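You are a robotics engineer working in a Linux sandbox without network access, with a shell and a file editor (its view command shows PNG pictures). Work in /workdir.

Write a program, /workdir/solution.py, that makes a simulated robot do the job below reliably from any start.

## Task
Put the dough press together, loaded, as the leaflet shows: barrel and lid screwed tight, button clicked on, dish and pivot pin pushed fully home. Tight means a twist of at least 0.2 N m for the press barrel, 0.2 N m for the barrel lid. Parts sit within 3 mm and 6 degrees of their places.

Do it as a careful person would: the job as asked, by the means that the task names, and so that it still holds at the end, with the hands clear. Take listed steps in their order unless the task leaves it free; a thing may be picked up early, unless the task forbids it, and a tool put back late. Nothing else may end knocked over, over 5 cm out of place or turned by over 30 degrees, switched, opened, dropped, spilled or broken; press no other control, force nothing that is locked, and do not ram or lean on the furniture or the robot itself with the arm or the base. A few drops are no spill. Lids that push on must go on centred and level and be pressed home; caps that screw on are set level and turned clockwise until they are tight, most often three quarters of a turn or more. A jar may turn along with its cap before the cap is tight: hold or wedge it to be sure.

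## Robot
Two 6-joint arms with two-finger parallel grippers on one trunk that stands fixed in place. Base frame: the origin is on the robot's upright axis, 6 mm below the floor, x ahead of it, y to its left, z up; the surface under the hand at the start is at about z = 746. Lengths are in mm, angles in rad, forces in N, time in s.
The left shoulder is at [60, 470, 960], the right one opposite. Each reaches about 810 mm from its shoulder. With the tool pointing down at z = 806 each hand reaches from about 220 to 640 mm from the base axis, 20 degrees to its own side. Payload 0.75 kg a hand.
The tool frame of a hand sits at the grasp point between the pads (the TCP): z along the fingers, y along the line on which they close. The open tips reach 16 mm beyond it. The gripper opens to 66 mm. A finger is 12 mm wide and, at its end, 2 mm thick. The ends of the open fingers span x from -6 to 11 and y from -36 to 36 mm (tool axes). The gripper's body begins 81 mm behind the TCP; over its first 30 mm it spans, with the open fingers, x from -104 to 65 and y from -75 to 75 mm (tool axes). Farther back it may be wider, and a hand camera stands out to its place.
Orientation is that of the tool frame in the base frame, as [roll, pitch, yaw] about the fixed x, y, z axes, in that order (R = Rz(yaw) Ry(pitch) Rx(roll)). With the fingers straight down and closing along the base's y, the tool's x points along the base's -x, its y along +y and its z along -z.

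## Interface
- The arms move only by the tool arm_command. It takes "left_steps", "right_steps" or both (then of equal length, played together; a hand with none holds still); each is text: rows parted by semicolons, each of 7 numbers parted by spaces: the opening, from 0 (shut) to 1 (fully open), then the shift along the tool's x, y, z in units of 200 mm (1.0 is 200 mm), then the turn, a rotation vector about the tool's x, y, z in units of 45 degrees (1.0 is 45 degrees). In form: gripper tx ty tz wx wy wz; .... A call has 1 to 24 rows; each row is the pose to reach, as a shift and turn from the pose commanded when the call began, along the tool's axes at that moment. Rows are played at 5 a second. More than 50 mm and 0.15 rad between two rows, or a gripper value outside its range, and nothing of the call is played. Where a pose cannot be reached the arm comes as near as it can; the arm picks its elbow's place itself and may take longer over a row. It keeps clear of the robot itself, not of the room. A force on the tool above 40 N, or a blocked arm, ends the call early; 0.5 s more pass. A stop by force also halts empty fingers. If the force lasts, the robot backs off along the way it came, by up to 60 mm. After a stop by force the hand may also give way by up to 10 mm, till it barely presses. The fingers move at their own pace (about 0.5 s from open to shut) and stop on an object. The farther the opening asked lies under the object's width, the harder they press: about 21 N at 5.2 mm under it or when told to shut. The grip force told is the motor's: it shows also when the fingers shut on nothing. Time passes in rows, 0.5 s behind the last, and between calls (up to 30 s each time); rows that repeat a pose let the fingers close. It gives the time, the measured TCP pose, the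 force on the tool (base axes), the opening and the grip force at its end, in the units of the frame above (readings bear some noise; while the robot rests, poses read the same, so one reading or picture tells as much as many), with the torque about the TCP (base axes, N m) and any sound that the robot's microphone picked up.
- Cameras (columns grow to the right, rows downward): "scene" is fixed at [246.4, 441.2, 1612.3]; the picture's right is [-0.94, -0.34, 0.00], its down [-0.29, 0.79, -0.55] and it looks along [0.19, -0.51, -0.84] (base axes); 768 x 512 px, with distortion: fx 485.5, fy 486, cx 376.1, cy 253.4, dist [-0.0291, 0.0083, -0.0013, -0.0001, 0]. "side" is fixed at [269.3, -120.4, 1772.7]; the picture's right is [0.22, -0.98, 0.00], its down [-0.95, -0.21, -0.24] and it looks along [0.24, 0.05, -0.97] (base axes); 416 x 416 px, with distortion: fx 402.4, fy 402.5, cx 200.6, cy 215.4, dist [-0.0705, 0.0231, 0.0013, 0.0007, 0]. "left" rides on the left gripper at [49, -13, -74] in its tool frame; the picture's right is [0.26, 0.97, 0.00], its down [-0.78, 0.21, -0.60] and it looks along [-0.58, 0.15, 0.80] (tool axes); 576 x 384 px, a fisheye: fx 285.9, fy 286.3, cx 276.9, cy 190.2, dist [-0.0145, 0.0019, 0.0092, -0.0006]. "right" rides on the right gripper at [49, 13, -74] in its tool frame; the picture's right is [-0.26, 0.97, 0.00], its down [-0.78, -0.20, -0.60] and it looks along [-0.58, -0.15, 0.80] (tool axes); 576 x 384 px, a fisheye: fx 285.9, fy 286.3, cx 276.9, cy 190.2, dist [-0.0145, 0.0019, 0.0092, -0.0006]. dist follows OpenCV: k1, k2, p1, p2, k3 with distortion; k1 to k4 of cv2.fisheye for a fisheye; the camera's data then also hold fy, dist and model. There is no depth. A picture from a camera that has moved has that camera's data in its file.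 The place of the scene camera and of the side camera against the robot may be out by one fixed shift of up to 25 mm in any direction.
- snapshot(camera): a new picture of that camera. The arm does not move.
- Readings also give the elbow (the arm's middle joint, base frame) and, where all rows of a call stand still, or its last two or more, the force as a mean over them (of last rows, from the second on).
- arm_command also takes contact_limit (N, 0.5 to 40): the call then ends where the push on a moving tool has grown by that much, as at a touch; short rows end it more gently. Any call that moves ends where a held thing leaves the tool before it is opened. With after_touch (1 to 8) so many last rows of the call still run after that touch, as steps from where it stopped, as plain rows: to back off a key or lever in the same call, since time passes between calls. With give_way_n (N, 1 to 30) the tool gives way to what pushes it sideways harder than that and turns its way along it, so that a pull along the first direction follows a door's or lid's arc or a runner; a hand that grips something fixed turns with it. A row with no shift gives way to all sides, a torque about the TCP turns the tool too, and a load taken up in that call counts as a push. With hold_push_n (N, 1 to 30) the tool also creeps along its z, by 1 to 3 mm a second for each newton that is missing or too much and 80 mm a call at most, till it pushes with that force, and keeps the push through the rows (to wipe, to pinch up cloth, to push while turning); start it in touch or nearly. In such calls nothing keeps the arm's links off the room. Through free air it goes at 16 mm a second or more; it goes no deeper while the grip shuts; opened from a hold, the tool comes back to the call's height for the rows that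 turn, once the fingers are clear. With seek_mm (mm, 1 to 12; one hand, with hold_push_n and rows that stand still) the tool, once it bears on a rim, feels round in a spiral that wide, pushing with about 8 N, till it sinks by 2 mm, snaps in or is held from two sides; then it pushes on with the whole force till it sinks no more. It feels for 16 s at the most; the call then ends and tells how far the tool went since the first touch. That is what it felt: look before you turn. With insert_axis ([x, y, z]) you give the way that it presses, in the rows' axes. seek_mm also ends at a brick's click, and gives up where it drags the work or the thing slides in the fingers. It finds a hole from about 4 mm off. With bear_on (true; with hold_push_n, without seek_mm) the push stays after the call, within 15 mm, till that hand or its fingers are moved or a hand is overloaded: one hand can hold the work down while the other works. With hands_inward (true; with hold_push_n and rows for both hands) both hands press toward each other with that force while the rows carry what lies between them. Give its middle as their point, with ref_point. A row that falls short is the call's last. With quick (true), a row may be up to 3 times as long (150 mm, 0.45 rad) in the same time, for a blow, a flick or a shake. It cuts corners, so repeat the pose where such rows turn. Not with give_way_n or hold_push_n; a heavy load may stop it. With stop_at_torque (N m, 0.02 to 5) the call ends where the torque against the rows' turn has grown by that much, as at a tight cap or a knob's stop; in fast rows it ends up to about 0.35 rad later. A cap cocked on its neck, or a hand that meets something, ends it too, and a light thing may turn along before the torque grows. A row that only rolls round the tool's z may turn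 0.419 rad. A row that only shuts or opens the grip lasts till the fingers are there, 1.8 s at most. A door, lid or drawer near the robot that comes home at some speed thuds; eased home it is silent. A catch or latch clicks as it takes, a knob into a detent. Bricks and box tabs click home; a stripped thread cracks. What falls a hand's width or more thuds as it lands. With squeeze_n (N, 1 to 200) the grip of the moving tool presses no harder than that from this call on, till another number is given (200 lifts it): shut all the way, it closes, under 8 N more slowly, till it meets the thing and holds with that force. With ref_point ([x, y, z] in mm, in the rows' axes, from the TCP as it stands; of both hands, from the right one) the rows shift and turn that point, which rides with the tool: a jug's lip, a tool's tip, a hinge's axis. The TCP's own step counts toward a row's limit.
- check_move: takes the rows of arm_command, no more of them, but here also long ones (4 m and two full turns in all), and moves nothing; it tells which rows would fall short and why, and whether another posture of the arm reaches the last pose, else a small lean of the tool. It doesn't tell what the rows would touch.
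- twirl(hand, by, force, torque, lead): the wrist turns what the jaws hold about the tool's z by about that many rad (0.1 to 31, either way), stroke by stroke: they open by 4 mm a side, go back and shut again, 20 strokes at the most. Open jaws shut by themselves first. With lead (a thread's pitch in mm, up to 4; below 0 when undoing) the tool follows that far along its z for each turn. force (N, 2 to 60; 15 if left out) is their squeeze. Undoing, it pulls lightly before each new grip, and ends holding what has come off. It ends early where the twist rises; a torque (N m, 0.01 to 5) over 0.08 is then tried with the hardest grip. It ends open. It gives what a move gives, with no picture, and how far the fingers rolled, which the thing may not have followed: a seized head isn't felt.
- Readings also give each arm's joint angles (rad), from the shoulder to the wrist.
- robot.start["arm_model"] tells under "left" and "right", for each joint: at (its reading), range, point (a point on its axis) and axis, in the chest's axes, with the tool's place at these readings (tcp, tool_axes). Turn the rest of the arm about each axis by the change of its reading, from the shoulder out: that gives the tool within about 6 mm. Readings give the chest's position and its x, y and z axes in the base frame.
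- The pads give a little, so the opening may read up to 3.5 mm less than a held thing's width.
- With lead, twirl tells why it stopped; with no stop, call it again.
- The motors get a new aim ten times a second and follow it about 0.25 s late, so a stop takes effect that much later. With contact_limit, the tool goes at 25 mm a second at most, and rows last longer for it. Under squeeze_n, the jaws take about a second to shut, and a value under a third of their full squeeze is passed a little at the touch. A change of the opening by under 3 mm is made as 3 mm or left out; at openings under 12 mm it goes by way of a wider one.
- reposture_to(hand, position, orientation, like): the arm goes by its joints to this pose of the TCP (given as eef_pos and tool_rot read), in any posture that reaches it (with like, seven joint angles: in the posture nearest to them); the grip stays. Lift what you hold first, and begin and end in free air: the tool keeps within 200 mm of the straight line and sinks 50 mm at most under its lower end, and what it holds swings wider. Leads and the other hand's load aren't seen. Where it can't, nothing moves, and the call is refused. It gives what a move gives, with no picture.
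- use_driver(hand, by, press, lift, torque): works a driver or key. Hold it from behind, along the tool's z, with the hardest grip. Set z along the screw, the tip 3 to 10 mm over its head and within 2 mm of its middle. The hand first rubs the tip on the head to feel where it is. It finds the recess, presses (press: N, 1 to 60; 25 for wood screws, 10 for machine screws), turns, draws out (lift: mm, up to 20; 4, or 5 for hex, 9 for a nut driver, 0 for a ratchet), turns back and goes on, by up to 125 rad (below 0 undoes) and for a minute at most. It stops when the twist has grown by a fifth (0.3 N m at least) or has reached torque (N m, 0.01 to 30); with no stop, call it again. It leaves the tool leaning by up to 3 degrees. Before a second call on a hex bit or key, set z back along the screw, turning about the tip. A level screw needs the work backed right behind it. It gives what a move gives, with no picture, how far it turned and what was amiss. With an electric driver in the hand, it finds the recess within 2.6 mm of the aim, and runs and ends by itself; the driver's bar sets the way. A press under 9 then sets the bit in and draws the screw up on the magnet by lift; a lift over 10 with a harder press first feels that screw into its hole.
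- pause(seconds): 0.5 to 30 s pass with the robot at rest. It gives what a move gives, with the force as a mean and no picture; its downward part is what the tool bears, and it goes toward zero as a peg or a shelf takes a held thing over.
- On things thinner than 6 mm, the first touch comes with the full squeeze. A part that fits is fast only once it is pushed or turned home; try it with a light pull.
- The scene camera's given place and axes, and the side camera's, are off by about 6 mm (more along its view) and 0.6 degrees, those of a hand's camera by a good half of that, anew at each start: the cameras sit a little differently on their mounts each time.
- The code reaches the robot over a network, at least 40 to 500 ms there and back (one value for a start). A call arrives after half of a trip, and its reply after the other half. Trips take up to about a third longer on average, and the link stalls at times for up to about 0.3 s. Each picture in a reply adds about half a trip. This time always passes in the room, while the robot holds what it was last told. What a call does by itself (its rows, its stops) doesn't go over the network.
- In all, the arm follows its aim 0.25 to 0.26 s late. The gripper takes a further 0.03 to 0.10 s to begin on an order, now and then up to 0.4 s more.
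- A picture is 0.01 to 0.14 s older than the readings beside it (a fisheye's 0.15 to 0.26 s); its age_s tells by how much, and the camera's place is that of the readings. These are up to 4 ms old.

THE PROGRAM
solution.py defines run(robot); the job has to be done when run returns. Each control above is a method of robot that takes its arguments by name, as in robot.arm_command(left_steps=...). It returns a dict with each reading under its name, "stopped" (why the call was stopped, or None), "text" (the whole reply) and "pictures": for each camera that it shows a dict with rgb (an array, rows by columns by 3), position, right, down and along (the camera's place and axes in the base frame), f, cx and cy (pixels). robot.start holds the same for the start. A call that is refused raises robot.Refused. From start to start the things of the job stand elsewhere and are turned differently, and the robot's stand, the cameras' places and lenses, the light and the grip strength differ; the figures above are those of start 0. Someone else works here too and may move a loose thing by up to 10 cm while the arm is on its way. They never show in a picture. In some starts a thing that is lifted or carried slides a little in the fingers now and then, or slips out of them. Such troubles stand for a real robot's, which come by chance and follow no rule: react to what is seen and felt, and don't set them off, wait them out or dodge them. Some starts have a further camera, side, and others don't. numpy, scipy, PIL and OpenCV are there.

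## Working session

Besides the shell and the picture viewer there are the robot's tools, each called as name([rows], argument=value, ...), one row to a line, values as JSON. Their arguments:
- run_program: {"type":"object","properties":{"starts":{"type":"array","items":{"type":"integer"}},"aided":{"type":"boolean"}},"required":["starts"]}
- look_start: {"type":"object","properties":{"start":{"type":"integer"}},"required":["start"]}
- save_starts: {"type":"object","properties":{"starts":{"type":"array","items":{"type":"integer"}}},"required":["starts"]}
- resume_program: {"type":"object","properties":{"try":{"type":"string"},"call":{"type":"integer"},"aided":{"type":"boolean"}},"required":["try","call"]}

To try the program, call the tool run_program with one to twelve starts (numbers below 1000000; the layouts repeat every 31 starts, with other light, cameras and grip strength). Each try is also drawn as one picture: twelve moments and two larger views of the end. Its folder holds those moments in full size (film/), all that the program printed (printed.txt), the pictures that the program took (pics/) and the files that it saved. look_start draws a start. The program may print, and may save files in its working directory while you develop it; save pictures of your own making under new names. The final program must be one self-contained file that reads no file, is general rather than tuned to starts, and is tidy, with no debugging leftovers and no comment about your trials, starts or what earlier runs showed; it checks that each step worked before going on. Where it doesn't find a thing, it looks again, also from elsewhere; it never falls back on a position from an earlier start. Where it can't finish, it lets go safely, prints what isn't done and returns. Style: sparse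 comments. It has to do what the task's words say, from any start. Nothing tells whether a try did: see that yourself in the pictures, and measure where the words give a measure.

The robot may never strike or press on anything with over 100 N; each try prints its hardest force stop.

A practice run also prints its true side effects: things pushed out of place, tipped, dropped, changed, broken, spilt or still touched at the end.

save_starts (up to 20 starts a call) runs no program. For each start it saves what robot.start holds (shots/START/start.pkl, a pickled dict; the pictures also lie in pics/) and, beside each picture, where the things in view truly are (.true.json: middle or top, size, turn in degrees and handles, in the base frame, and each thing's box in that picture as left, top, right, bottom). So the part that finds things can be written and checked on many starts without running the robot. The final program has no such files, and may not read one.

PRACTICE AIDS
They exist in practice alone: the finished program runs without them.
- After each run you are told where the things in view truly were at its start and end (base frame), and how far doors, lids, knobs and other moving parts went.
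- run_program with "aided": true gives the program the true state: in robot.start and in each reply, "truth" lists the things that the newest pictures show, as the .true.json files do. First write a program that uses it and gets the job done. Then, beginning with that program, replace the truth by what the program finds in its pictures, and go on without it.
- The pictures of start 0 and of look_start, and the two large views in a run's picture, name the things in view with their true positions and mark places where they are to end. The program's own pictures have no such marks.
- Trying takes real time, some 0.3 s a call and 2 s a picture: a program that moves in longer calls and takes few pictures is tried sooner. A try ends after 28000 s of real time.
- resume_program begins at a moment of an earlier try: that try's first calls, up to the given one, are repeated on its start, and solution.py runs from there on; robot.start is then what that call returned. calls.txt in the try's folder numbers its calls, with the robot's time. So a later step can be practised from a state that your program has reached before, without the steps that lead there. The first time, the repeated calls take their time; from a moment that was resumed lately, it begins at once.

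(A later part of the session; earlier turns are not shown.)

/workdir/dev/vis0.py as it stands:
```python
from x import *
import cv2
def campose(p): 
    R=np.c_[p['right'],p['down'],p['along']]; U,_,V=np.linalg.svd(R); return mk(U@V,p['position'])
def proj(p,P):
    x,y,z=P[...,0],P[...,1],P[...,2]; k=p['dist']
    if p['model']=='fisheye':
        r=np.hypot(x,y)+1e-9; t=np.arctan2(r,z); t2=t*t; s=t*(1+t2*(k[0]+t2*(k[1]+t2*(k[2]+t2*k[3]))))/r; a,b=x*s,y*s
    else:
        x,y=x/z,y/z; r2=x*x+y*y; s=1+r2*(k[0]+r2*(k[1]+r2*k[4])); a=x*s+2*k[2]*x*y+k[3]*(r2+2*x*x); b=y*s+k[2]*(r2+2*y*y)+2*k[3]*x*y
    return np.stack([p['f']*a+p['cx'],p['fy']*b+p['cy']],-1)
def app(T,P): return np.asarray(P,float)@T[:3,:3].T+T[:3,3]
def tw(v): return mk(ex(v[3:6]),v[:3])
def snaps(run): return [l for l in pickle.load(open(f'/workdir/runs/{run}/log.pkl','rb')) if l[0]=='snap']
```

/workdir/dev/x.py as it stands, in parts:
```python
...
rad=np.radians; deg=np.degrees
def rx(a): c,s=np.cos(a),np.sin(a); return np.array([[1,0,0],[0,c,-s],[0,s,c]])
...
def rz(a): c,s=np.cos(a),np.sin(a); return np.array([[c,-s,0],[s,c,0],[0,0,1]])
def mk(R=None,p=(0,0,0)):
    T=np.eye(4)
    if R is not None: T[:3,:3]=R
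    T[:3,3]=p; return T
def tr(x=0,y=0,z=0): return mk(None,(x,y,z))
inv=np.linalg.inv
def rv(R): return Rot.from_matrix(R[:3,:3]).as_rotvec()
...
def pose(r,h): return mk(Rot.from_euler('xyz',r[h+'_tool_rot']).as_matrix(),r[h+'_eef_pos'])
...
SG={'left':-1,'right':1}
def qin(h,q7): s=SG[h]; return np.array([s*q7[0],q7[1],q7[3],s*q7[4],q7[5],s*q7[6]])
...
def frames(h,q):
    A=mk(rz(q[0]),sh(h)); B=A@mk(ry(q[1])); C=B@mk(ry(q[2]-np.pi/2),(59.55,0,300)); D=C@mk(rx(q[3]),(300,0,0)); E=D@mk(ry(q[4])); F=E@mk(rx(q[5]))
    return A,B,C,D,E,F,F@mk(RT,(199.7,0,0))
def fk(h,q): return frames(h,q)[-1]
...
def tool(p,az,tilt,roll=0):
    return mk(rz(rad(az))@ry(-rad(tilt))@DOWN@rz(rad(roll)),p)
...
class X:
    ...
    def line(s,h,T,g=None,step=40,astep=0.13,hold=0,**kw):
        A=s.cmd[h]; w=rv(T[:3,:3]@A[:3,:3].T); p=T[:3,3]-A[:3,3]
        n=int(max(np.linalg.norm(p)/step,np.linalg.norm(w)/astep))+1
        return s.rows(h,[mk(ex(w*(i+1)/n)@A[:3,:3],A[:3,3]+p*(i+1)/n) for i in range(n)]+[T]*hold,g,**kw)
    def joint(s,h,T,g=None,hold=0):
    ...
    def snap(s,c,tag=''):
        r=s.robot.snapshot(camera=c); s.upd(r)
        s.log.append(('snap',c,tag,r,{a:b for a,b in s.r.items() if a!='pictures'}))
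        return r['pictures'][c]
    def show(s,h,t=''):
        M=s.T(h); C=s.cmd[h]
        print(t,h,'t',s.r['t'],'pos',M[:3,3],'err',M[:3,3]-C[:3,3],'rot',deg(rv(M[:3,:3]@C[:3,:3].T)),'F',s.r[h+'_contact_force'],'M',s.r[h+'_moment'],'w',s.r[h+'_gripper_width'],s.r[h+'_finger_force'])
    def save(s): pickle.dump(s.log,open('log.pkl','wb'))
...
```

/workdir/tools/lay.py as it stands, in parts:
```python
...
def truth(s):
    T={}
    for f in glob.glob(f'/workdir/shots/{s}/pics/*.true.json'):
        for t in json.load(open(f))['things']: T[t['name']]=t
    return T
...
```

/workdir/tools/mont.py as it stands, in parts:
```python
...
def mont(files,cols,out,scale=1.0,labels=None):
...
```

```bash
cd /workdir; cat > dev/edge0.py <<'E'
from vis0 import *
class Box:
    def __init__(s,tint,x,y,z,bevel=0.): s.tint=tint; s.lo=np.array([x[0],y[0],z[0]],float); s.hi=np.array([x[1],y[1],z[1]],float); s.bevel=bevel
    def edges(s,eye,step):
        out=[]; b=np.array([s.lo,s.hi])
        for a in range(3):
            u,v=(a+1)%3,(a+2)%3; n=max(1,int((s.hi[a]-s.lo[a])/step))
            for i in(0,1):
                for j in(0,1):
                    fu=(eye[u]-b[i,u])*(2*i-1)>0; fv=(eye[v]-b[j,v])*(2*j-1)>0
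                    if not(fu or fv): continue
                    P=np.zeros((n,3)); P[:,a]=s.lo[a]+(np.arange(n)+.5)/n*(s.hi[a]-s.lo[a]); P[:,u]=b[i,u]; P[:,v]=b[j,v]
                    O=np.zeros(3); O[u]=2*i-1; O[v]=2*j-1; D=np.eye(3)[a]
                    if s.bevel:
                        c=P[0]-O*s.bevel; m=np.cross(D,eye-c); m/=np.linalg.norm(m); m*=np.sign(m@O)
                        P+=s.bevel*((O*.7071 if fu and fv else m)-O)
                    out.append((P,np.tile(D,(n,1)),np.tile(O*.7071,(n,1))))
        return out
    def hit(s,eye,d,e):
        with np.errstate(all='ignore'): a=(s.lo+e-eye)/d; b=(s.hi-e-eye)/d
        t0=np.minimum(a,b).max(1); t1=np.maximum(a,b).min(1)
        return np.where((t0<t1)&(t0>0),t0,np.inf)
class Tube:
    def __init__(s,tint,r,z,bore=0.,at=None,bevel=0.): s.tint=tint; s.r=r; s.z=z; s.bore=bore; s.at=np.eye(4) if at is None else at; s.inv=inv(s.at); s.bevel=bevel
    def edges(s,eye,step):
        e=app(s.inv,eye); out=[]
        for r,side in((s.r,1),(s.bore,-1)):
            if r<=0: continue
            n=max(12,int(6.283*r/step)); a=np.arange(n)*2*np.pi/n; U=np.c_[np.cos(a),np.sin(a),0*a]; D=np.c_[-U[:,1],U[:,0],0*a]
            for z,up in zip(s.z,(-1,1)):
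                P=U*r+[0,0,z]; O=U*side+[0,0,up]
                fu=((e-P)*U).sum(1)*side>0; fv=(e[2]-z)*up>0
                if s.bevel and side>0:
                    m=np.cross(D,e-P); m/=np.linalg.norm(m,axis=1)[:,None]; m*=np.sign((m*O).sum(1))[:,None]
                    P=P+s.bevel*(np.where((fu&fv)[:,None],O*.7071,m)-O)
                k=fu|fv
                out.append((P[k],D[k],O[k]*.7071))
        d=np.hypot(e[0],e[1]); n=int((s.z[1]-s.z[0])/step)
        if d>s.r*1.05 and n:
            for sg in(-1,1):
                a=np.arctan2(e[1],e[0])+sg*np.arccos(s.r/d); U=np.array([np.cos(a),np.sin(a),0])
                out.append((U*s.r+np.outer(s.z[0]+(np.arange(n)+.5)/n*(s.z[1]-s.z[0]),[0,0,1]),np.tile([0,0,1.],(n,1)),np.tile(U,(n,1))))
        R=s.at[:3,:3].T
        return [(app(s.at,P),D@R,O@R) for P,D,O in out]
    def hit(s,eye,d,e):
        o=app(s.inv,eye); d=d@s.at[:3,:3]; A=d[:,0]**2+d[:,1]**2+1e-12; B=(d[:,:2]@o[:2])/A
        def span(r):
            q=B*B-(o[:2]@o[:2]-r*r)/A; w=np.sqrt(np.maximum(q,0)); return -B-w,-B+w
        with np.errstate(all='ignore'): a=(s.z[0]+e-o[2])/d[:,2]; b=(s.z[1]-e-o[2])/d[:,2]
        c0,c1=span(s.r-e); t0=np.maximum(np.minimum(a,b),c0); t1=np.minimum(np.maximum(a,b),c1)
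        if s.bore:
            b0,b1=span(s.bore+e); t0=np.where((t0>b0)&(t0<b1),b1,t0)
        return np.where((t0<t1)&(t0>0),t0,np.inf)
class Ball:
    def __init__(s,tint,r,c): s.tint=tint; s.r=r; s.c=np.array(c,float)
    def edges(s,eye,step):
        v=eye-s.c; d=np.linalg.norm(v); v=v/d; a=np.cross(v,[.1,.9,.2]); a/=np.linalg.norm(a); b=np.cross(v,a); n=int(6.283*s.r/step); t=np.arange(n)*2*np.pi/n
        U=np.outer(np.cos(t),a)+np.outer(np.sin(t),b); O=U*np.sqrt(1-(s.r/d)**2)+v*s.r/d
        return [(s.c+O*s.r,np.cross(v,U),O)]
    def hit(s,eye,d,e):
        o=eye-s.c; A=(d*d).sum(1); B=d@o/A; q=B*B-(o@o-(s.r-e)**2)/A; t=-B-np.sqrt(np.maximum(q,0))
        return np.where((q>0)&(t>0),t,np.inf)
class Hole:
    def __init__(s,r,at): s.tint='hole'; s.r=r; s.at=at
    def edges(s,eye,step):
        if app(inv(s.at),eye)[2]<0.15*np.linalg.norm(eye-s.at[:3,3]): return []
        n=max(8,int(12*s.r/step)); a=np.arange(n)*2*np.pi/n; U=np.c_[np.cos(a),np.sin(a),0*a]; R=s.at[:3,:3].T
        return [(app(s.at,U*s.r),np.c_[-U[:,1],U[:,0],0*a]@R,U@R)]
    def hit(s,eye,d,e): return np.full(len(d),np.inf)
def edges(shape,eye,step):
    E=[(*e,np.full(len(e[0]),i)) for i,s in enumerate(shape) for e in s.edges(eye,step)]
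    return [np.concatenate(a) for a in zip(*E)]
def hits(shape,eye,d,e=0.): return np.array([s.hit(eye,d,e) for s in shape])
def feat(rgb):
    f=cv2.GaussianBlur(rgb.astype(np.float32),(0,0),0.6); return f
def tints(c):
    R,G,B=c[...,0],c[...,1],c[...,2]; s=R+G+B+24
    return dict(red=(R-G)/s*4,gold=((R+G)/2-B)/s*4,green=(G-(R+B)/2)/s*4,light=np.log(s),dark=-np.log(s),hole=-np.log(s),steel=-(R-G)/s*4)
def samples(shape,T,p,step=3.1):
    eye=inv(T)[:3,3]; P,D,O,I=edges(shape,eye,step); d=P-eye; L=np.linalg.norm(d,axis=1)
    ok=hits(shape,eye,d,.35).min(0)>1-1.2/L
    m=np.cross(d,D); m/=np.linalg.norm(m,axis=1)[:,None]; m*=np.where((m*O).sum(1)<0,-1,1)[:,None]
    H0=hits(shape,eye,d+m*L[:,None]*.004); H1=hits(shape,eye,d-m*L[:,None]*.004)
    names=np.array([s.tint for s in shape]+['none'])
    to=names[np.where(np.isfinite(H0.min(0)),H0.argmin(0),-1)]; ti=names[I]
    flat=(np.abs(H0.min(0)-1)*L<4)&(np.abs(H1.min(0)-1)*L<4)&(H0.argmin(0)!=H1.argmin(0))&(to==ti)
    uv=proj(p,app(T,P)); t=proj(p,app(T,P+D*.5))-uv; ok&=np.linalg.norm(t,axis=1)>.12*p['f']*.5/L; t/=np.linalg.norm(t,axis=1)[:,None]+1e-9
    n=np.c_[t[:,1],-t[:,0]]; n*=np.sign(((proj(p,app(T,P+m*.5))-uv)*n).sum(1))[:,None]
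    h,w=p['rgb'].shape[:2]; ok&=(uv>3).all(1)&(uv<[w-4,h-4]).all(1)&~flat
    if 'mask' in p: ok&=~p['mask'][np.clip(uv[:,1],0,h-1).astype(int),np.clip(uv[:,0],0,w-1).astype(int)]
    return dict(P=P,uv=uv,n=n,ok=ok,kind=np.where(to==ti,'crease',ti),I=I,eye=eye)
def search(p,S,R):
    if 'feat' not in p: p['feat']=feat(p['rgb'])
    k=S['ok']; uv,n,kind=S['uv'][k],S['n'][k],S['kind'][k]; s=np.arange(-R-2,R+2.1,.5); t=np.c_[-n[:,1],n[:,0]]
    prof=0
    for o in(-1,0,1):
        Q=(uv[:,None]+n[:,None]*s[None,:,None]+t[:,None]*o).astype(np.float32); prof=prof+cv2.remap(p['feat'],Q[...,0],Q[...,1],cv2.INTER_CUBIC,borderMode=cv2.BORDER_REPLICATE)/3
    g=np.linalg.norm(prof[:,5:-3]-prof[:,3:-5],axis=2); s=s[4:-4]
    Tn=tints(prof); w=g/(g+8)
    for name in set(kind):
        j=kind==name
        if name=='crease': w[j]*=.5
        else: w[j]*=np.clip((Tn[name][j][:,:-8]-Tn[name][j][:,8:])/.4,0.0,1)
    a,b,c=g[:,:-2],g[:,1:-1],g[:,2:]; peak=(b>a)&(b>=c)&(b>2.5); pos=s[1:-1]+.25*(a-c)/np.minimum(a-2*b+c,-1e-6)
    w=np.where(peak,w[:,1:-1],0); top=np.argsort(-w,axis=1)[:,:3]
    return np.take_along_axis(pos,top,1),np.take_along_axis(w,top,1)
def pick(pos,w,cur,sig):
    r=pos-cur[:,None]; q=w/(1+(r/sig)**2)**2; j=q.argmax(1); i=np.arange(len(j))
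    return r[i,j],q[i,j]
def track(shape,T,p,plan=((20,10),(12,5),(6,2.5),(4,1.2),(3,.8)),prior=1e-4):
    for R,sig in plan:
        S=samples(shape,T,p); k=S['ok']
        if k.sum()<10: return T,0,S
        pos,w=search(p,S,R); P,n,uv=S['P'][k],S['n'][k],S['uv'][k]; c=P.mean(0)
        for it in range(4):
            f=lambda T:((proj(p,app(T,P))-uv)*n).sum(1)
            cur=f(T); st=lambda v:T@tr(*c)@tw(v*[1,1,1,.01,.01,.01])@tr(*-c)
            J=np.array([(f(st(np.eye(6)[i]*.01))-cur)/.01 for i in range(6)]).T
            r,q=pick(pos,w,cur,sig)
            T=st(np.linalg.solve(J.T@(J*q[:,None])+np.eye(6)*prior*1e3,J.T@(q*r)))
    S['r'],S['q']=r,q
    return T,((np.abs(r)<1)&(q>.1)).mean(),S
def draw(p,S,sc=3,box=None):
    im=cv2.resize((255*(p['rgb'][:,:,::-1]/255.)**.7).astype(np.uint8),None,fx=sc,fy=sc,interpolation=cv2.INTER_CUBIC)
    k=S['ok']
    for j,(u,kd) in enumerate(zip(S['uv'][k],S['kind'][k])):
        good='r' in S and abs(S['r'][j])<1 and S['q'][j]>.1
        cv2.circle(im,tuple(((u+.5)*sc*16-8).astype(int)),20,((0,255,0) if kd!='crease' else (255,255,0)) if good else (255,0,255),-1,cv2.LINE_AA,4)
    if box is None:
        lo=np.maximum(S['uv'][k].min(0)-8,0); hi=S['uv'][k].max(0)+8; box=(*lo,*hi)
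    b=(np.array(box)*sc).astype(int)
    return im[b[1]:b[3],b[0]:b[2]][::-1,::-1].copy()
def fingermask(p):
    c=cv2.GaussianBlur(p['rgb'].astype(np.float32),(0,0),1); m=((c.max(2)<62)&(c.max(2)-c.min(2)<14)).astype(np.uint8)
    m=cv2.morphologyEx(m,cv2.MORPH_OPEN,np.ones((5,5))); n,l,st,_=cv2.connectedComponentsWithStats(m)
    m=np.isin(l,[i for i in range(1,n) if st[i,4]>4000]).astype(np.uint8)
    return cv2.dilate(m,np.ones((9,9)))>0
def bundle(make,par,views,free,rounds=6,R=3,sig=.8,fixposes=False):
    for it in range(rounds):
        sh=make(par); shs=[make({**par,k:par[k]+1e-3}) for k in free]; m=len(free); H=np.eye(m)*2.; g=np.zeros(m); parts=[]; tot=[]
        for v in views:
            p,T=v['p'],v['T']; S=samples(sh,T,p); k=S['ok']; pos,w=search(p,S,R); P,n,uv=S['P'][k],S['n'][k],S['uv'][k]
            f=lambda T,P:((proj(p,app(T,P))-uv)*n).sum(1)
            A=np.array([f(T@tw(np.eye(6)[i]*1e-4),P)/1e-4 for i in range(6)]).T
            B=[]
            for s2 in shs:
                P2=edges(s2,S['eye'],3.1)[0]; B.append(f(T,P2[k])/1e-3 if len(P2)==len(k) else np.zeros(len(P)))
            B=np.array(B).T; B[np.abs(B)>50]=0
            r,q=pick(pos,w,np.zeros(len(P)),sig); tot.append(((np.abs(r)<1)&(q>.1)).mean())
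            Aa=inv(A.T@(A*q[:,None])+(np.diag([.01]*3+[100]*3) if not fixposes else np.eye(6)*1e12)); Ab=A.T@(B*q[:,None]); Ar=A.T@(q*r)
            H+=B.T@(B*q[:,None])-Ab.T@Aa@Ab; g+=B.T@(q*r)-Ab.T@Aa@Ar; parts.append((Aa,Ab,Ar))
        d=np.linalg.solve(H,g)*1.5
        for k,x in zip(free,d): par[k]+=x
        for v,(Aa,Ab,Ar) in zip(views,parts): v['T']=v['T']@tw(Aa@(1.5*Ar-Ab@d))
    sd=np.sqrt(np.diag(inv(H)))*.4
    print('inl %.2f'%np.mean(tot),' '.join(f'{k}={par[k]:.2f}({s:.2f})' for k,s in zip(free,sd)))
E
cat > dev/fit_stand.py <<'E'
from edge0 import *
sys=__import__('sys'); sys.path.insert(0,'/workdir/tools'); from mont import mont
def make(a):
    g=type('P',(),a); cy=g.cy
    return [Box('red',(-g.bx,g.bx),(-g.by,g.by),(0,g.bz),g.bev),
     Box('red',(g.c0,g.c1),(cy-g.cw,cy+g.cw),(g.bz,g.cz),g.bev2),
     Box('red',(g.f0,g.f1),(cy-g.fo,cy-g.fi),(g.cz,g.top)),Box('red',(g.f0,g.f1),(cy+g.fi,cy+g.fo),(g.cz,g.top)),
     Box('red',(g.w0,g.w1),(cy-g.fi,cy+g.fi),(g.cz,g.wz)),
     Box('red',(g.rx+30,g.c0),(cy-g.aw,cy+g.aw),(g.a0,g.a1)),
     Tube('red',g.cr,(g.k0,g.k1),g.kb,tr(g.rx,cy)),Tube('steel',g.nr,(g.k1,g.nz),g.nb,tr(g.rx,cy)),
     Box('red',(g.rx-g.ro,g.rx-g.ri),(g.r0,g.s1),(g.bz,g.rz)),Box('red',(g.rx+g.ri,g.rx+g.ro),(g.r0,g.s1),(g.bz,g.rz)),Box('red',(g.rx-g.ri,g.rx+g.ri),(g.s0,g.s1),(g.bz,g.sz)),
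     Hole(g.hr,mk(rx(np.pi/2),(g.hx,cy-g.fo,g.hz))),Hole(g.hr,mk(rx(-np.pi/2),(g.hx,cy+g.fo,g.hz)))]
par=dict(bx=82.5,by=70,bz=8,bev=1,bev2=1,cy=0,c0=39,c1=69,cw=14,cz=172,f0=40,f1=71,fo=14,fi=8,top=206,w0=62,w1=70,wz=203,rx=-22,aw=13,a0=47,a1=57,cr=34,k0=47,k1=57,kb=21,nr=26,nz=65,nb=22,ro=34,ri=30,r0=-64,s1=46,s0=42,rz=14,sz=14,hr=3.5,hx=53,hz=193)
if __name__=='__main__':
    L=snaps('005_start9')[2:]; S=mk(rz(rad(172)),(381,22,748)); views=[]
    for l in L:
        p=l[3]['pictures'][l[1]]; p['mask']=fingermask(p); T=inv(campose(p))@S
        T,sc,Sm=track(make(par),T,p,plan=((30,20),(25,14),(20,10),(12,5),(6,2.5),(4,1.5)))
        views.append(dict(p=p,T=T,l=l,sc=sc))
    print([round(v['sc'],2) for v in views])
    good=[v for i,v in enumerate(views) if v['sc']>.2 and i not in(9,10,11,23,24,25)]
    free=[k for k in par if k not in('bx','bev','bev2')]
    bundle(make,par,good,free,6,6,2.5); bundle(make,par,good,free,8,4,1.2); bundle(make,par,good,free,8,3,.8)
    ims=[]
    for i in(5,16,13,26,12,1):
        v=views[i]; T,sc,Sm=track(make(par),v['T'],v['p'],plan=((3,.8),)); ims.append(draw(v['p'],Sm,3))
    mont(ims,3,'/workdir/v/m.png',.95)
    pickle.dump((par,[(v['T'],v['sc']) for v in views]),open('/workdir/dev/stand0.pkl','wb'))
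E
cd dev; time python3 fit_stand.py
```

```text
[np.float64(0.64), np.float64(0.64), np.float64(0.63), np.float64(0.64), np.float64(0.47), np.float64(0.61), np.float64(0.58), np.float64(0.6), np.float64(0.63), np.float64(0.76), np.float64(0.52), np.float64(0.71), np.float64(0.53), np.float64(0.62), np.float64(0.64), np.float64(0.56), np.float64(0.48), np.float64(0.61), np.float64(0.61), np.float64(0.52), np.float64(0.48), np.float64(0.56), np.float64(0.55), np.float64(0.52), np.float64(0.63), np.float64(0.87), np.float64(0.56)]
inl 0.80 by=70.16(0.02) bz=8.98(0.06) cy=4.69(0.02) c0=34.46(0.04) c1=67.63(0.03) cw=13.07(0.02) cz=171.57(0.11) f0=36.13(0.05) f1=67.92(0.05) fo=13.46(0.02) fi=7.06(0.03) top=202.44(0.07) w0=59.14(0.11) w1=69.09(0.06) wz=201.05(0.09) rx=-22.60(0.03) aw=11.37(0.05) a0=41.45(0.13) a1=56.70(0.09) cr=32.06(0.03) k0=46.21(0.08) k1=57.32(0.06) kb=20.46(0.06) nr=24.43(0.02) nz=64.96(0.06) nb=19.94(0.02) ro=33.15(0.03) ri=31.09(0.03) r0=-66.05(0.14) s1=46.86(0.05) s0=41.64(0.05) rz=13.04(0.07) sz=17.23(0.10) hr=3.69(0.02) hx=50.01(0.06) hz=190.00(0.08)
inl 0.82 by=69.89(0.02) bz=9.18(0.06) cy=4.86(0.02) c0=34.17(0.04) c1=67.18(0.04) cw=12.94(0.02) cz=171.79(0.12) f0=35.84(0.06) f1=67.48(0.05) fo=13.38(0.02) fi=6.98(0.03) top=202.20(0.07) w0=58.39(0.11) w1=68.61(0.06) wz=200.54(0.09) rx=-22.63(0.03) aw=10.91(0.06) a0=41.25(0.14) a1=57.33(0.09) cr=31.98(0.03) k0=46.56(0.08) k1=57.54(0.06) kb=20.07(0.06) nr=24.40(0.02) nz=65.31(0.06) nb=19.76(0.02) ro=32.39(0.03) ri=32.19(0.03) r0=-66.33(0.18) s1=47.04(0.06) s0=41.60(0.06) rz=12.44(0.07) sz=17.66(0.10) hr=3.69(0.02) hx=49.67(0.06) hz=189.86(0.08)
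inl 0.76 by=69.88(0.02) bz=9.18(0.07) cy=4.87(0.03) c0=34.21(0.04) c1=67.16(0.04) cw=12.95(0.02) cz=171.66(0.13) f0=35.86(0.06) f1=67.50(0.06) fo=13.40(0.02) fi=6.98(0.03) top=202.12(0.08) w0=58.43(0.12) w1=68.72(0.07) wz=200.45(0.09) rx=-22.59(0.03) aw=10.89(0.06) a0=41.06(0.16) a1=57.33(0.09) cr=31.98(0.03) k0=46.61(0.08) k1=57.51(0.07) kb=19.99(0.06) nr=24.35(0.02) nz=65.43(0.07) nb=19.75(0.02) ro=32.45(0.04) ri=32.47(0.04) r0=-65.94(0.18) s1=47.22(0.06) s0=41.64(0.06) rz=12.49(0.08) sz=17.82(0.10) hr=3.69(0.02) hx=49.69(0.06) hz=189.77(0.08)
real	0m39.918s
user	1m15.836s
sys	0m0.192s
```

View /workdir/v/m.png

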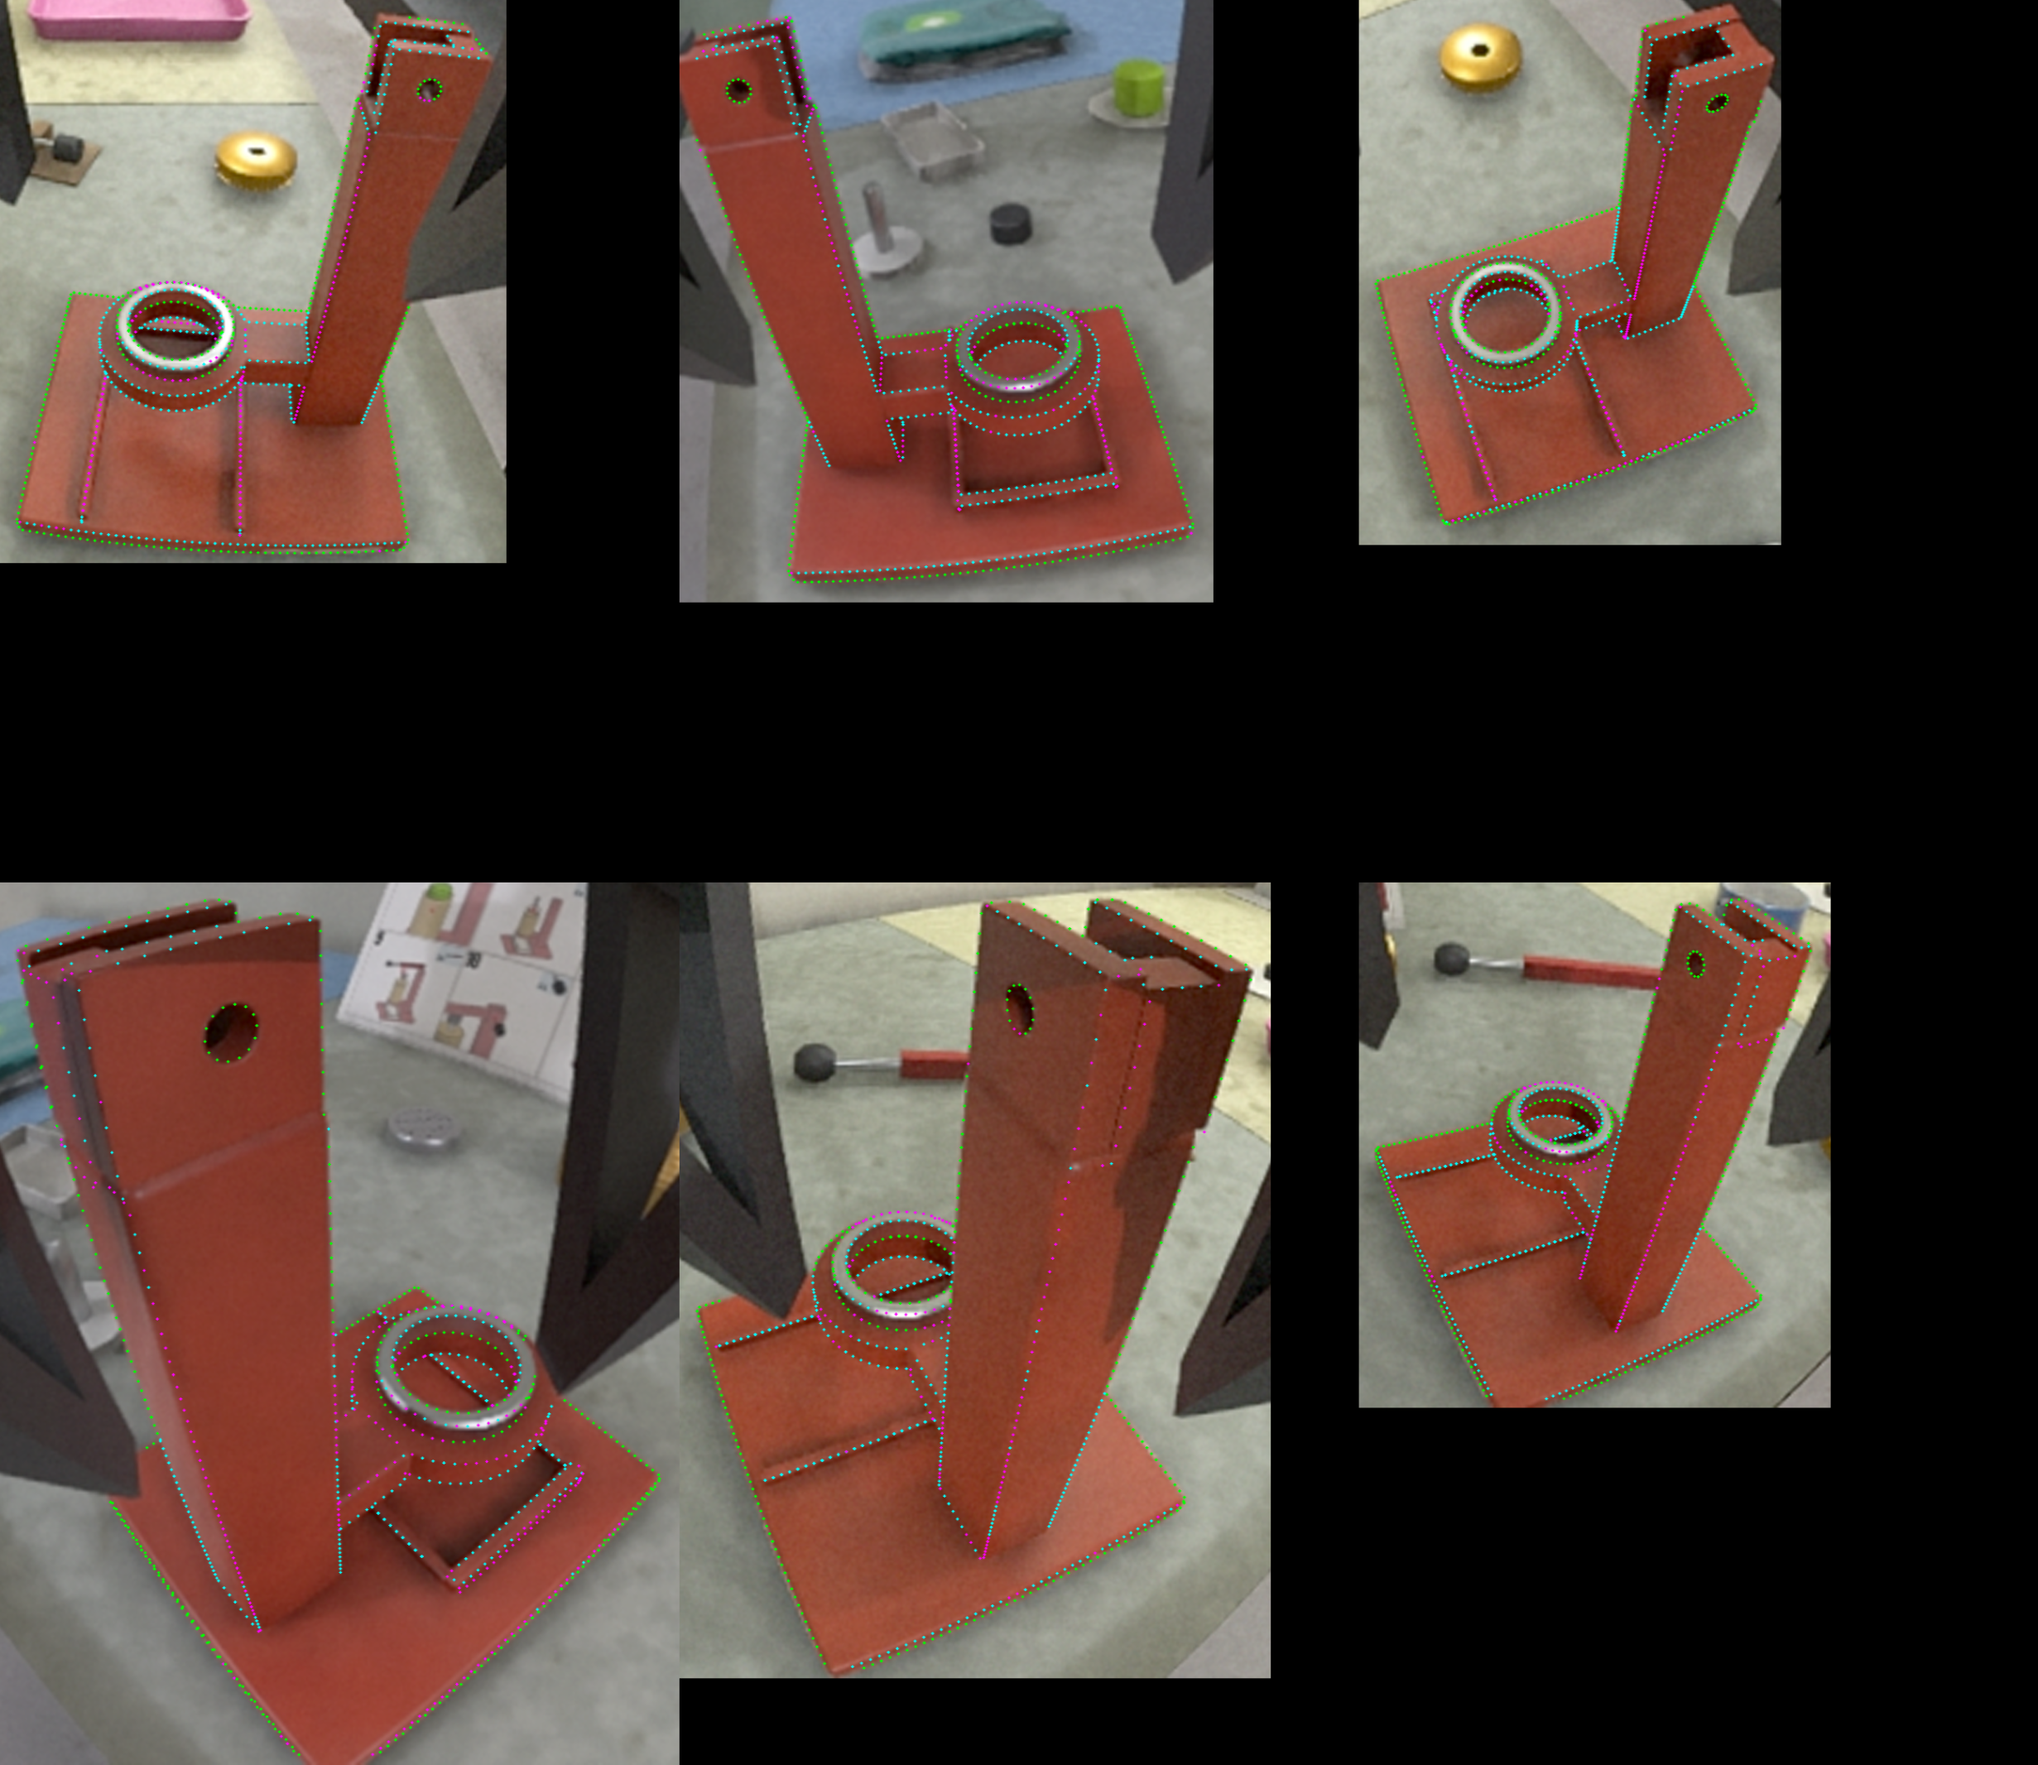

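```bash
cd /workdir/dev
cat > fit_err.py <<'E'
from edge0 import *
from scipy.optimize import least_squares
par,V=pickle.load(open('stand0.pkl','rb')); L=snaps('005_start9')[2:]; S=mk(rz(rad(172)),(381,22,748))
for h in SG:
    D=[(qin(h,l[4][h+'_joint angles']),pose(l[4],h),campose(l[3]['pictures'][h]),S@inv(T)) for i,(l,(T,sc)) in enumerate(zip(L,V)) if l[1]==h and i not in(9,10,11,23,24,25)]
    for q,P,C,Ct in D:
        Pt=Ct@inv(C)@P; E=inv(P)@Pt
        print(h,q,'tool',E[:3,3].round(1),deg(rv(E)).round(1),'world',(Pt-P)[:3,3].round(1),deg(rv(Pt[:3,:3]@P[:3,:3].T)).round(1))
    def grav(q):
        F=frames(h,q); m=[(F[1]@[30,0,150,1],.8),(F[2]@[150,0,0,1],.9),(F[3]@[0,0,0,1],.3),(F[5]@[80,0,0,1],.8)]
        ax=[F[0][:3,2],F[1][:3,1],F[2][:3,1],F[3][:3,0],F[4][:3,1],F[5][:3,0]]; first=[0,0,1,3,3,3]
        return np.array([sum(np.cross(c[:3]-F[j][:3,3],[0,0,-9.8e-3*w])@ax[j] for c,w in m[first[j]:]) for j in range(6)])
    for name,use in (('off',[1,0,0,0]),('off+tool',[1,1,0,0]),('off+tool+grav',[1,1,1,0]),('all',[1,1,1,1])):
        def f(v,full=True):
            r=[]
            for q,P,C,Ct in D:
                dq=v[:6]*.01+use[2]*v[12:18]*.01*grav(q)
                M=tw(v[18:24]*[1,1,1,.01,.01,.01]*np.r_[[1]*3,[use[3]]*3])@fk(h,q+dq)@inv(fk(h,q))@P@tw(use[1]*v[6:12]*[1,1,1,.01,.01,.01])@inv(P)@C
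                E=inv(M)@Ct; r+=[*E[:3,3],*deg(rv(E))*3]
            return np.r_[r,v[:18]*.05,v[18:21]*(.05 if use[3] else 1),v[21:]*.2] if full else np.array(r).reshape(-1,6)
        s=least_squares(f,np.zeros(24)); r=f(s.x,False)
        print(name,'rms mm',r[:,:3].std(0),'deg',r[:,3:].std(0)/3,'\n   off',deg(s.x[:6]*.01),'tool',s.x[6:9],deg(s.x[9:12]*.01),'g',deg(s.x[12:18]*.01),'base',s.x[18:21],deg(s.x[21:]*.01))
E
python3 fit_err.py
```

```text
left [-0.98  0.45  1.08 -0.01  1.6  -0.03] tool [ 2.4 -9.  -5.4] [ 2.3 -1.5 -1.8] world [-8.8 -3.3  5.4] [-2.5  1.   1.8]
left [-0.99 -0.02  1.95  0.02  0.77 -0.05] tool [ 4.  -7.9 -8.2] [ 0.9 -1.5 -3.8] world [-10.6   1.2   5.8] [-2.6  1.1  3. ]
left [-1.25  0.23  1.66  0.4   1.01 -1.09] tool [ 8.6 -7.6 -5.9] [ 1.3  1.4 -3.3] world [-12.2  -3.8   1.7] [-1.9  2.2  2.5]
left [-1.26  0.52  1.16  0.35  1.39 -1.41] tool [ 9.5 -6.1 -4.8] [ 0.8  2.5 -2.4] world [-9.9 -7.1  1.3] [-1.9  2.3  2. ]
left [-0.68  0.18  1.75 -0.41  0.97  1.07] tool [30.   5.9 -9.4] [ 1.1 -8.9 -0.2] world [ 5.5 31.2 -4.3] [-8.9  1.  -0.1]
left [-0.64  0.43  1.31 -0.35  1.33  1.42] tool [ 1.4 -3.7 -7.7] [-2.  -3.  -2.5] world [-1.8  5.1  6.8] [-3.2  0.3  3.1]
left [-0.98 -0.04  2.31  0.29  0.08 -0.31] tool [ 4.1 -3.  -9.3] [-0.8 -1.5 -4.4] world [-8.   5.9  3.5] [-2.7  1.2  3.7]
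left [-1.38  0.16  2.05  1.06  0.73 -1.72] tool [12.7 -4.6 -7.2] [-0.4  1.8 -3.8] world [-14.8   1.5  -3.9] [-1.4  2.6  3. ]
left [-0.55  0.13  2.1  -1.1   0.7   1.74] tool [  3.9   1.3 -10.1] [-3.4 -1.5 -3.7] world [ 0.4 10.   4.2] [-1.5  0.2  5. ]
left [-1.01  0.4   1.53  0.01  1.03 -0.07] tool [ 2.8 -8.  -5.9] [ 1.8 -1.4 -3.3] world [-8.7 -1.6  5.3] [-2.5  1.1  3. ]
left [-0.83  0.66  0.73 -0.01  1.74  1.51] tool [ 1.4 -4.3 -5.9] [-1.7 -3.3 -1.4] world [-2.2  4.1  5.8] [-3.6  1.   1.4]
off rms mm [8.79 7.38 4.43] deg [1.46 1.58 0.25] 
   off [ 1.53 -0.23  0.11 -2.82 -1.85 -0.3 ] tool [-0. -0.  0.] [-0.  0. -0.] g [-0.  0.  0.  0.  0.  0.] base [-12.75   3.74  -0.13] [0. 0. 0.]
off+tool rms mm [7.04 7.44 4.55] deg [1.45 1.43 0.19] 
   off [ 1.1   0.35 -0.16 -3.15 -1.42  9.83] tool [  5.39  -7.89 -10.02] [ -0.6   -0.75 -10.17] g [ 0.  0.  0. -0.  0.  0.] base [-1.75  2.43 -2.32] [0. 0. 0.]
off+tool+grav rms mm [6.94 6.98 4.53] deg [1.57 1.44 0.25] 
   off [ 1.1   1.5  -5.04 -3.14 -1.68  4.69] tool [  3.29  -7.44 -11.95] [-0.6  -1.5  -5.02] g [-0.   -0.15  1.27  4.24  0.15 -0.  ] base [-0.89  1.67 -1.16] [0. 0. 0.]
all rms mm [6.66 6.79 4.5 ] deg [1.54 1.37 0.22] 
   off [ 4.59  5.23 -5.34 -2.6  -1.79  3.21] tool [  2.13  -5.68 -13.4 ] [-0.8  -0.29 -3.38] g [-0.   -0.09  1.33  6.07  0.66 -0.  ] base [  6.82 -71.43  27.55] [-4.53 -2.46 -3.3 ]
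right [1.02 0.63 0.77 0.   1.73 0.03] tool [ 2.8 -9.9  4.6] [2.6 2.  1.5] world [ 6.8 -7.7 -4.6] [-3.1 -1.1 -1.5]
right [ 1.02  0.09  1.81 -0.02  0.8   0.04] tool [ 5.5 -9.9  6.4] [ 1.6  2.2 -0.8] world [ 7.  -7.4 -8.1] [-2.8 -0.3  0. ]
right [ 0.74  0.29  1.58  0.39  1.01 -1.03] tool [ 9.  -3.6  5.8] [-1.4  3.  -0.2] world [ 3.7 -5.6 -9.1] [-3.1  1.1  0.8]
right [ 0.71  0.57  1.09  0.35  1.41 -1.37] tool [ 9.5 -2.6  5. ] [-2.5  2.7  0.7] world [ 5.5 -5.3 -8. ] [-3.6  1.1  0.2]
right [ 1.27  0.34  1.5  -0.39  1.04  1.04] tool [ -3.  -10.3   6. ] [ 2.8 -1.1 -0.3] world [ 8.6 -7.6 -4.2] [-2.1 -2.  -0.9]
right [ 1.28  0.68  0.9  -0.34  1.49  1.35] tool [-5.5 -7.3  5.3] [ 2.7 -2.5  0.8] world [ 6.6 -7.7 -3.1] [-2.4 -2.4 -1.7]
right [ 1.02  0.05  2.18 -0.16  0.11  0.17] tool [ 8.7 -5.   6.8] [-0.3  2.4 -1.6] world [  3.6  -3.8 -11. ] [-2.5  0.5  1.3]
right [ 0.64  0.21  1.98  1.05  0.68 -1.65] tool [5.5 2.8 6.4] [-3.2  1.8 -0.6] world [-2.8  0.8 -8.4] [-1.7  1.9  2.7]
right [ 1.38  0.25  1.91 -1.02  0.72  1.63] tool [-3.4 -8.4  5.9] [ 1.5 -2.3 -0.9] world [ 9.7 -4.6 -1.7] [-0.5 -2.8 -0.4]
right [ 1.07  0.56  1.28 -0.01  1.13  0.08] tool [  3.7 -10.7   5.9] [ 2.4  2.  -0. ] world [ 7.6 -8.  -6.5] [-3.  -0.9 -0.4]
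off rms mm [1.12 1.28 1.03] deg [0.27 0.22 0.11] 
   off [ 0.39  0.86 -0.51 -2.47  2.07  1.22] tool [-0.  0.  0.] [0. 0. 0.] g [ 0.  0.  0. -0.  0. -0.] base [ 5.19 -1.28 -1.18] [0. 0. 0.]
off+tool rms mm [1.12 0.9  0.55] deg [0.14 0.12 0.14] 
   off [ 0.29  0.92 -0.45 -2.76  2.16  1.59] tool [ 0.29 -3.66 -0.23] [-0.43 -0.38 -0.18] g [ 0. -0. -0.  0.  0. -0.] base [ 2.05  1.72 -0.27] [0. 0. 0.]
off+tool+grav rms mm [1.09 0.82 0.49] deg [0.07 0.16 0.17] 
   off [ 0.29  1.41  0.49 -2.75  2.19  1.05] tool [-0.09 -3.65 -0.05] [-0.42 -0.44  0.35] g [ 0.   -0.04 -0.26  0.13  0.32  0.  ] base [1.66 1.06 0.1 ] [0. 0. 0.]
all rms mm [0.34 0.42 0.39] deg [0.11 0.14 0.05] 
   off [-0.2   0.44  0.65 -2.51  2.14  0.92] tool [ 0.99 -1.9   0.07] [-0.27 -0.43  1.08] g [-0.    0.01 -0.1   0.51  0.26  0.  ] base [ 7.2  -0.58 -1.58] [ 0.01 -0.37  1.18]
```

```bash
cd /workdir; cat > solution.py <<'E'
import sys; sys.path.insert(0,'/workdir/dev')
from x import *
def run(robot):
    x=X(robot); tt=x.truth
    st=tt['dough press stand']; z0=st['foot_top_z'][0]
    S=mk(rz(rad(st['yaw'])),st['centre'][:2]+[z0])
    park={h:tool((300,-SG[h]*380,1080),0,0) for h in SG}
    for h in SG: x.joint(h,park[h])
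    h='right'
    for p in ((650,-60,900),(650,-10,880),(640,20,890)):
        T=tool(p,0,25)
        x.joint(h,tool((560,-200,1030),0,25)); x.joint(h,T); x.show(h); x.snap(h,'leaf')
    x.joint(h,tool((560,-200,1030),0,25)); x.joint(h,park[h])
    h='left'
    c=(S@[51,5,186,1])[:3]+[9,3,-5]
    G=tool(c,st['yaw']-180,0)
    x.joint(h,tr(0,0,70)@G); x.snap(h); x.line(h,G,step=15,hold=3); x.show(h,'at'); x.snap(h)
    x.line(h,G,g=0,hold=6); x.show(h,'shut')
    def tell():
        x.snap('side'); t=x.truth['dough press stand']; print('    ',t['centre'],t['yaw'],t['tilt'],t['foot_top_z'])
    tell()
    for k in range(1,6):
        x.line(h,tr(0,0,10*k)@G,step=5,hold=3); x.show(h,'lift'); tell()
    G2=tr(0,0,50)@G@mk(rz(rad(45)))
    x.line(h,G2,astep=.06,hold=3); x.show(h,'turn'); tell(); x.snap('scene')
    G2=tr(-40,50,0)@G2
    x.line(h,G2,step=10,hold=3); x.show(h,'move'); tell()
    x.line(h,tr(0,0,-50)@G2,step=5,hold=3); x.show(h,'down'); tell()
    x.line(h,x.cmd[h],g=1,hold=4); x.line(h,tr(0,0,40)@G2); tell(); x.snap('scene')
    x.save()
E
```

```text
(no output)
```

run_program(starts=[9], aided=true)

```text
start 9: the program ran to its end; ended at 50 s after 37 calls; force stops 0; side effects: none; picture: runs/006_start9/film.png
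truly, at the start (base frame, mm): dough press stand middle [381.0, 22.0, 851.0], turned 172.0 degrees; catch dish middle [409.0, 331.0, 757.0], turned -169.0 degrees; noodle die middle [599.0, 169.0, 755.0], turned 66.0 degrees; dough roll middle [591.0, 318.0, 773.0], turned -84.0 degrees; plunger middle [356.0, 188.0, 777.0], turned -16.0 degrees; press lever middle [595.0, -128.0, 759.0], turned -120.0 degrees; pivot pin middle [478.0, -204.0, 762.0], turned -111.0 degrees; press barrel middle [633.0, 43.0, 777.0], turned 106.0 degrees; barrel lid middle [328.0, -188.0, 758.0], turned -174.0 degrees; thrust button middle [439.0, 185.0, 756.0], turned -92.0 degrees; pin cradle middle [475.0, -204.0, 756.0], turned -110.0 degrees
truly, at the end (base frame, mm): dough press stand middle [329.0, 38.0, 851.0], turned 128.0 degrees; catch dish middle [409.0, 331.0, 757.0], turned -169.0 degrees; noodle die middle [599.0, 169.0, 755.0], turned 66.0 degrees; dough roll middle [591.0, 318.0, 773.0], turned -84.0 degrees; plunger middle [356.0, 188.0, 777.0], turned -16.0 degrees; press lever middle [595.0, -128.0, 759.0], turned -120.0 degrees; pivot pin middle [478.0, -204.0, 762.0], turned -111.0 degrees; press barrel middle [633.0, 43.0, 777.0], turned 106.0 degrees; barrel lid middle [328.0, -188.0, 758.0], turned -174.0 degrees; thrust button middle [439.0, 185.0, 756.0], turned -92.0 degrees; pink tray middle [408.0, -512.0, 763.0], turned -89.0 degrees; pin cradle middle [475.0, -204.0, 756.0], turned -110.0 degrees; blue tiffin tin middle [604.0, -413.0, 769.0], turned 1.0 degrees
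no ik [650. -60. 900.]
 right t 7.0 pos [ 555.9 -200.5 1031.6] err [-4.1 -0.5  1.6] rot [ 0.56  1.22 -0.07] F [-9.7, -7.1, -3.5] M [-0.02, 0.18, -0.05] w 66.1 0.0
no ik [650. -10. 880.]
 right t 8.3 pos [ 558.1 -199.4 1032.3] err [-1.9  0.6  2.3] rot [ 0.66  0.76 -0.08] F [-5.0, -4.4, 0.1] M [-0.04, 0.2, -0.05] w 66.1 0.0
no ik [640.  20. 890.]
 right t 9.7 pos [ 558.1 -199.4 1032.3] err [-1.9  0.6  2.3] rot [ 0.66  0.76 -0.08] F [-4.8, -3.1, -0.5] M [-0.02, 0.21, -0.01] w 66.1 0.0
at left t 18.9 pos [337.7  25.6 936.9] err [-1.1  -1.55  7.9 ] rot [-0.63 -0.14  0.  ] F [0.6, -2.1, 3.0] M [0.14, 0.12, 0.0] w 66.1 0.0
shut left t 21.6 pos [338.   27.3 934.5] err [-0.8   0.15  5.5 ] rot [-0.24 -0.2  -0.28] F [-5.8, 9.5, 0.7] M [0.13, -0.12, -0.13] w 27.5 27.8
     [381.0, 22.0, 851.0] 172.0 0 [748.0, 954.0]
lift left t 23.9 pos [337.9  27.2 934.5] err [-0.9   0.05 -4.5 ] rot [ 0.36  0.24 -0.69] F [-0.3, -1.9, -5.2] M [0.48, 0.04, -0.15] w 27.4 28.8
     [381.0, 22.0, 851.0] 172.0 0 [748.0, 954.0]
lift left t 26.2 pos [337.2  29.1 935.5] err [ -1.6    1.95 -13.5 ] rot [ 1.43  0.83 -0.98] F [-8.6, 12.6, -15.9] M [-0.03, -0.32, -0.26] w 27.2 27.7
     [380.0, 24.0, 852.0] 172.0 0 [748.0, 955.0]
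lift left t 28.5 pos [336.8  30.6 937.7] err [ -2.     3.45 -21.3 ] rot [ 2.24  1.17 -1.  ] F [-8.0, 12.8, -20.2] M [-0.09, -0.25, -0.23] w 27.0 27.6
     [379.0, 25.0, 853.0] 173.0 1 [748.0, 957.0]
lift left t 30.8 pos [337.6  30.8 946.9] err [ -1.2    3.65 -22.1 ] rot [ 2.43  1.38 -0.55] F [-7.3, 11.3, -21.6] M [0.06, -0.23, -0.06] w 27.0 28.1
     [374.0, 27.0, 857.0] 173.0 4 [748.0, 967.0]
lift left t 33.1 pos [337.6  31.1 954.9] err [ -1.2    3.95 -24.1 ] rot [ 2.63  1.53 -0.44] F [-8.9, 15.1, -24.0] M [0.01, -0.14, -0.05] w 27.0 27.8
     [369.0, 28.0, 861.0] 173.0 8 [747.0, 975.0]
turn left t 37.6 pos [343.2  32.4 961.9] err [  4.4    5.25 -17.1 ] rot [2.35 0.73 2.87] F [-1.5, 6.7, -8.8] M [0.19, -0.19, 0.46] w 29.9 27.8
     [377.0, 9.0, 851.0] 143.0 0 [748.0, 954.0]
move left t 41.1 pos [300.6  75.9 961.8] err [  1.8   -1.25 -17.2 ] rot [ 1.64  0.97 -0.38] F [8.6, -10.9, -4.4] M [0.2, -0.2, -0.24] w 27.4 28.4
     [329.0, 38.0, 851.0] 128.0 0 [748.0, 954.0]
down left t 45.0 pos [301.2  74.2 949.4] err [ 2.4  -2.95 20.4 ] rot [-2.05 -1.27 -0.72] F [0.7, 0.4, 17.7] M [0.42, -0.07, -0.1] w 27.5 28.1
     [329.0, 38.0, 851.0] 128.0 0 [748.0, 954.0]
     [329.0, 38.0, 851.0] 128.0 0 [748.0, 954.0]
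```

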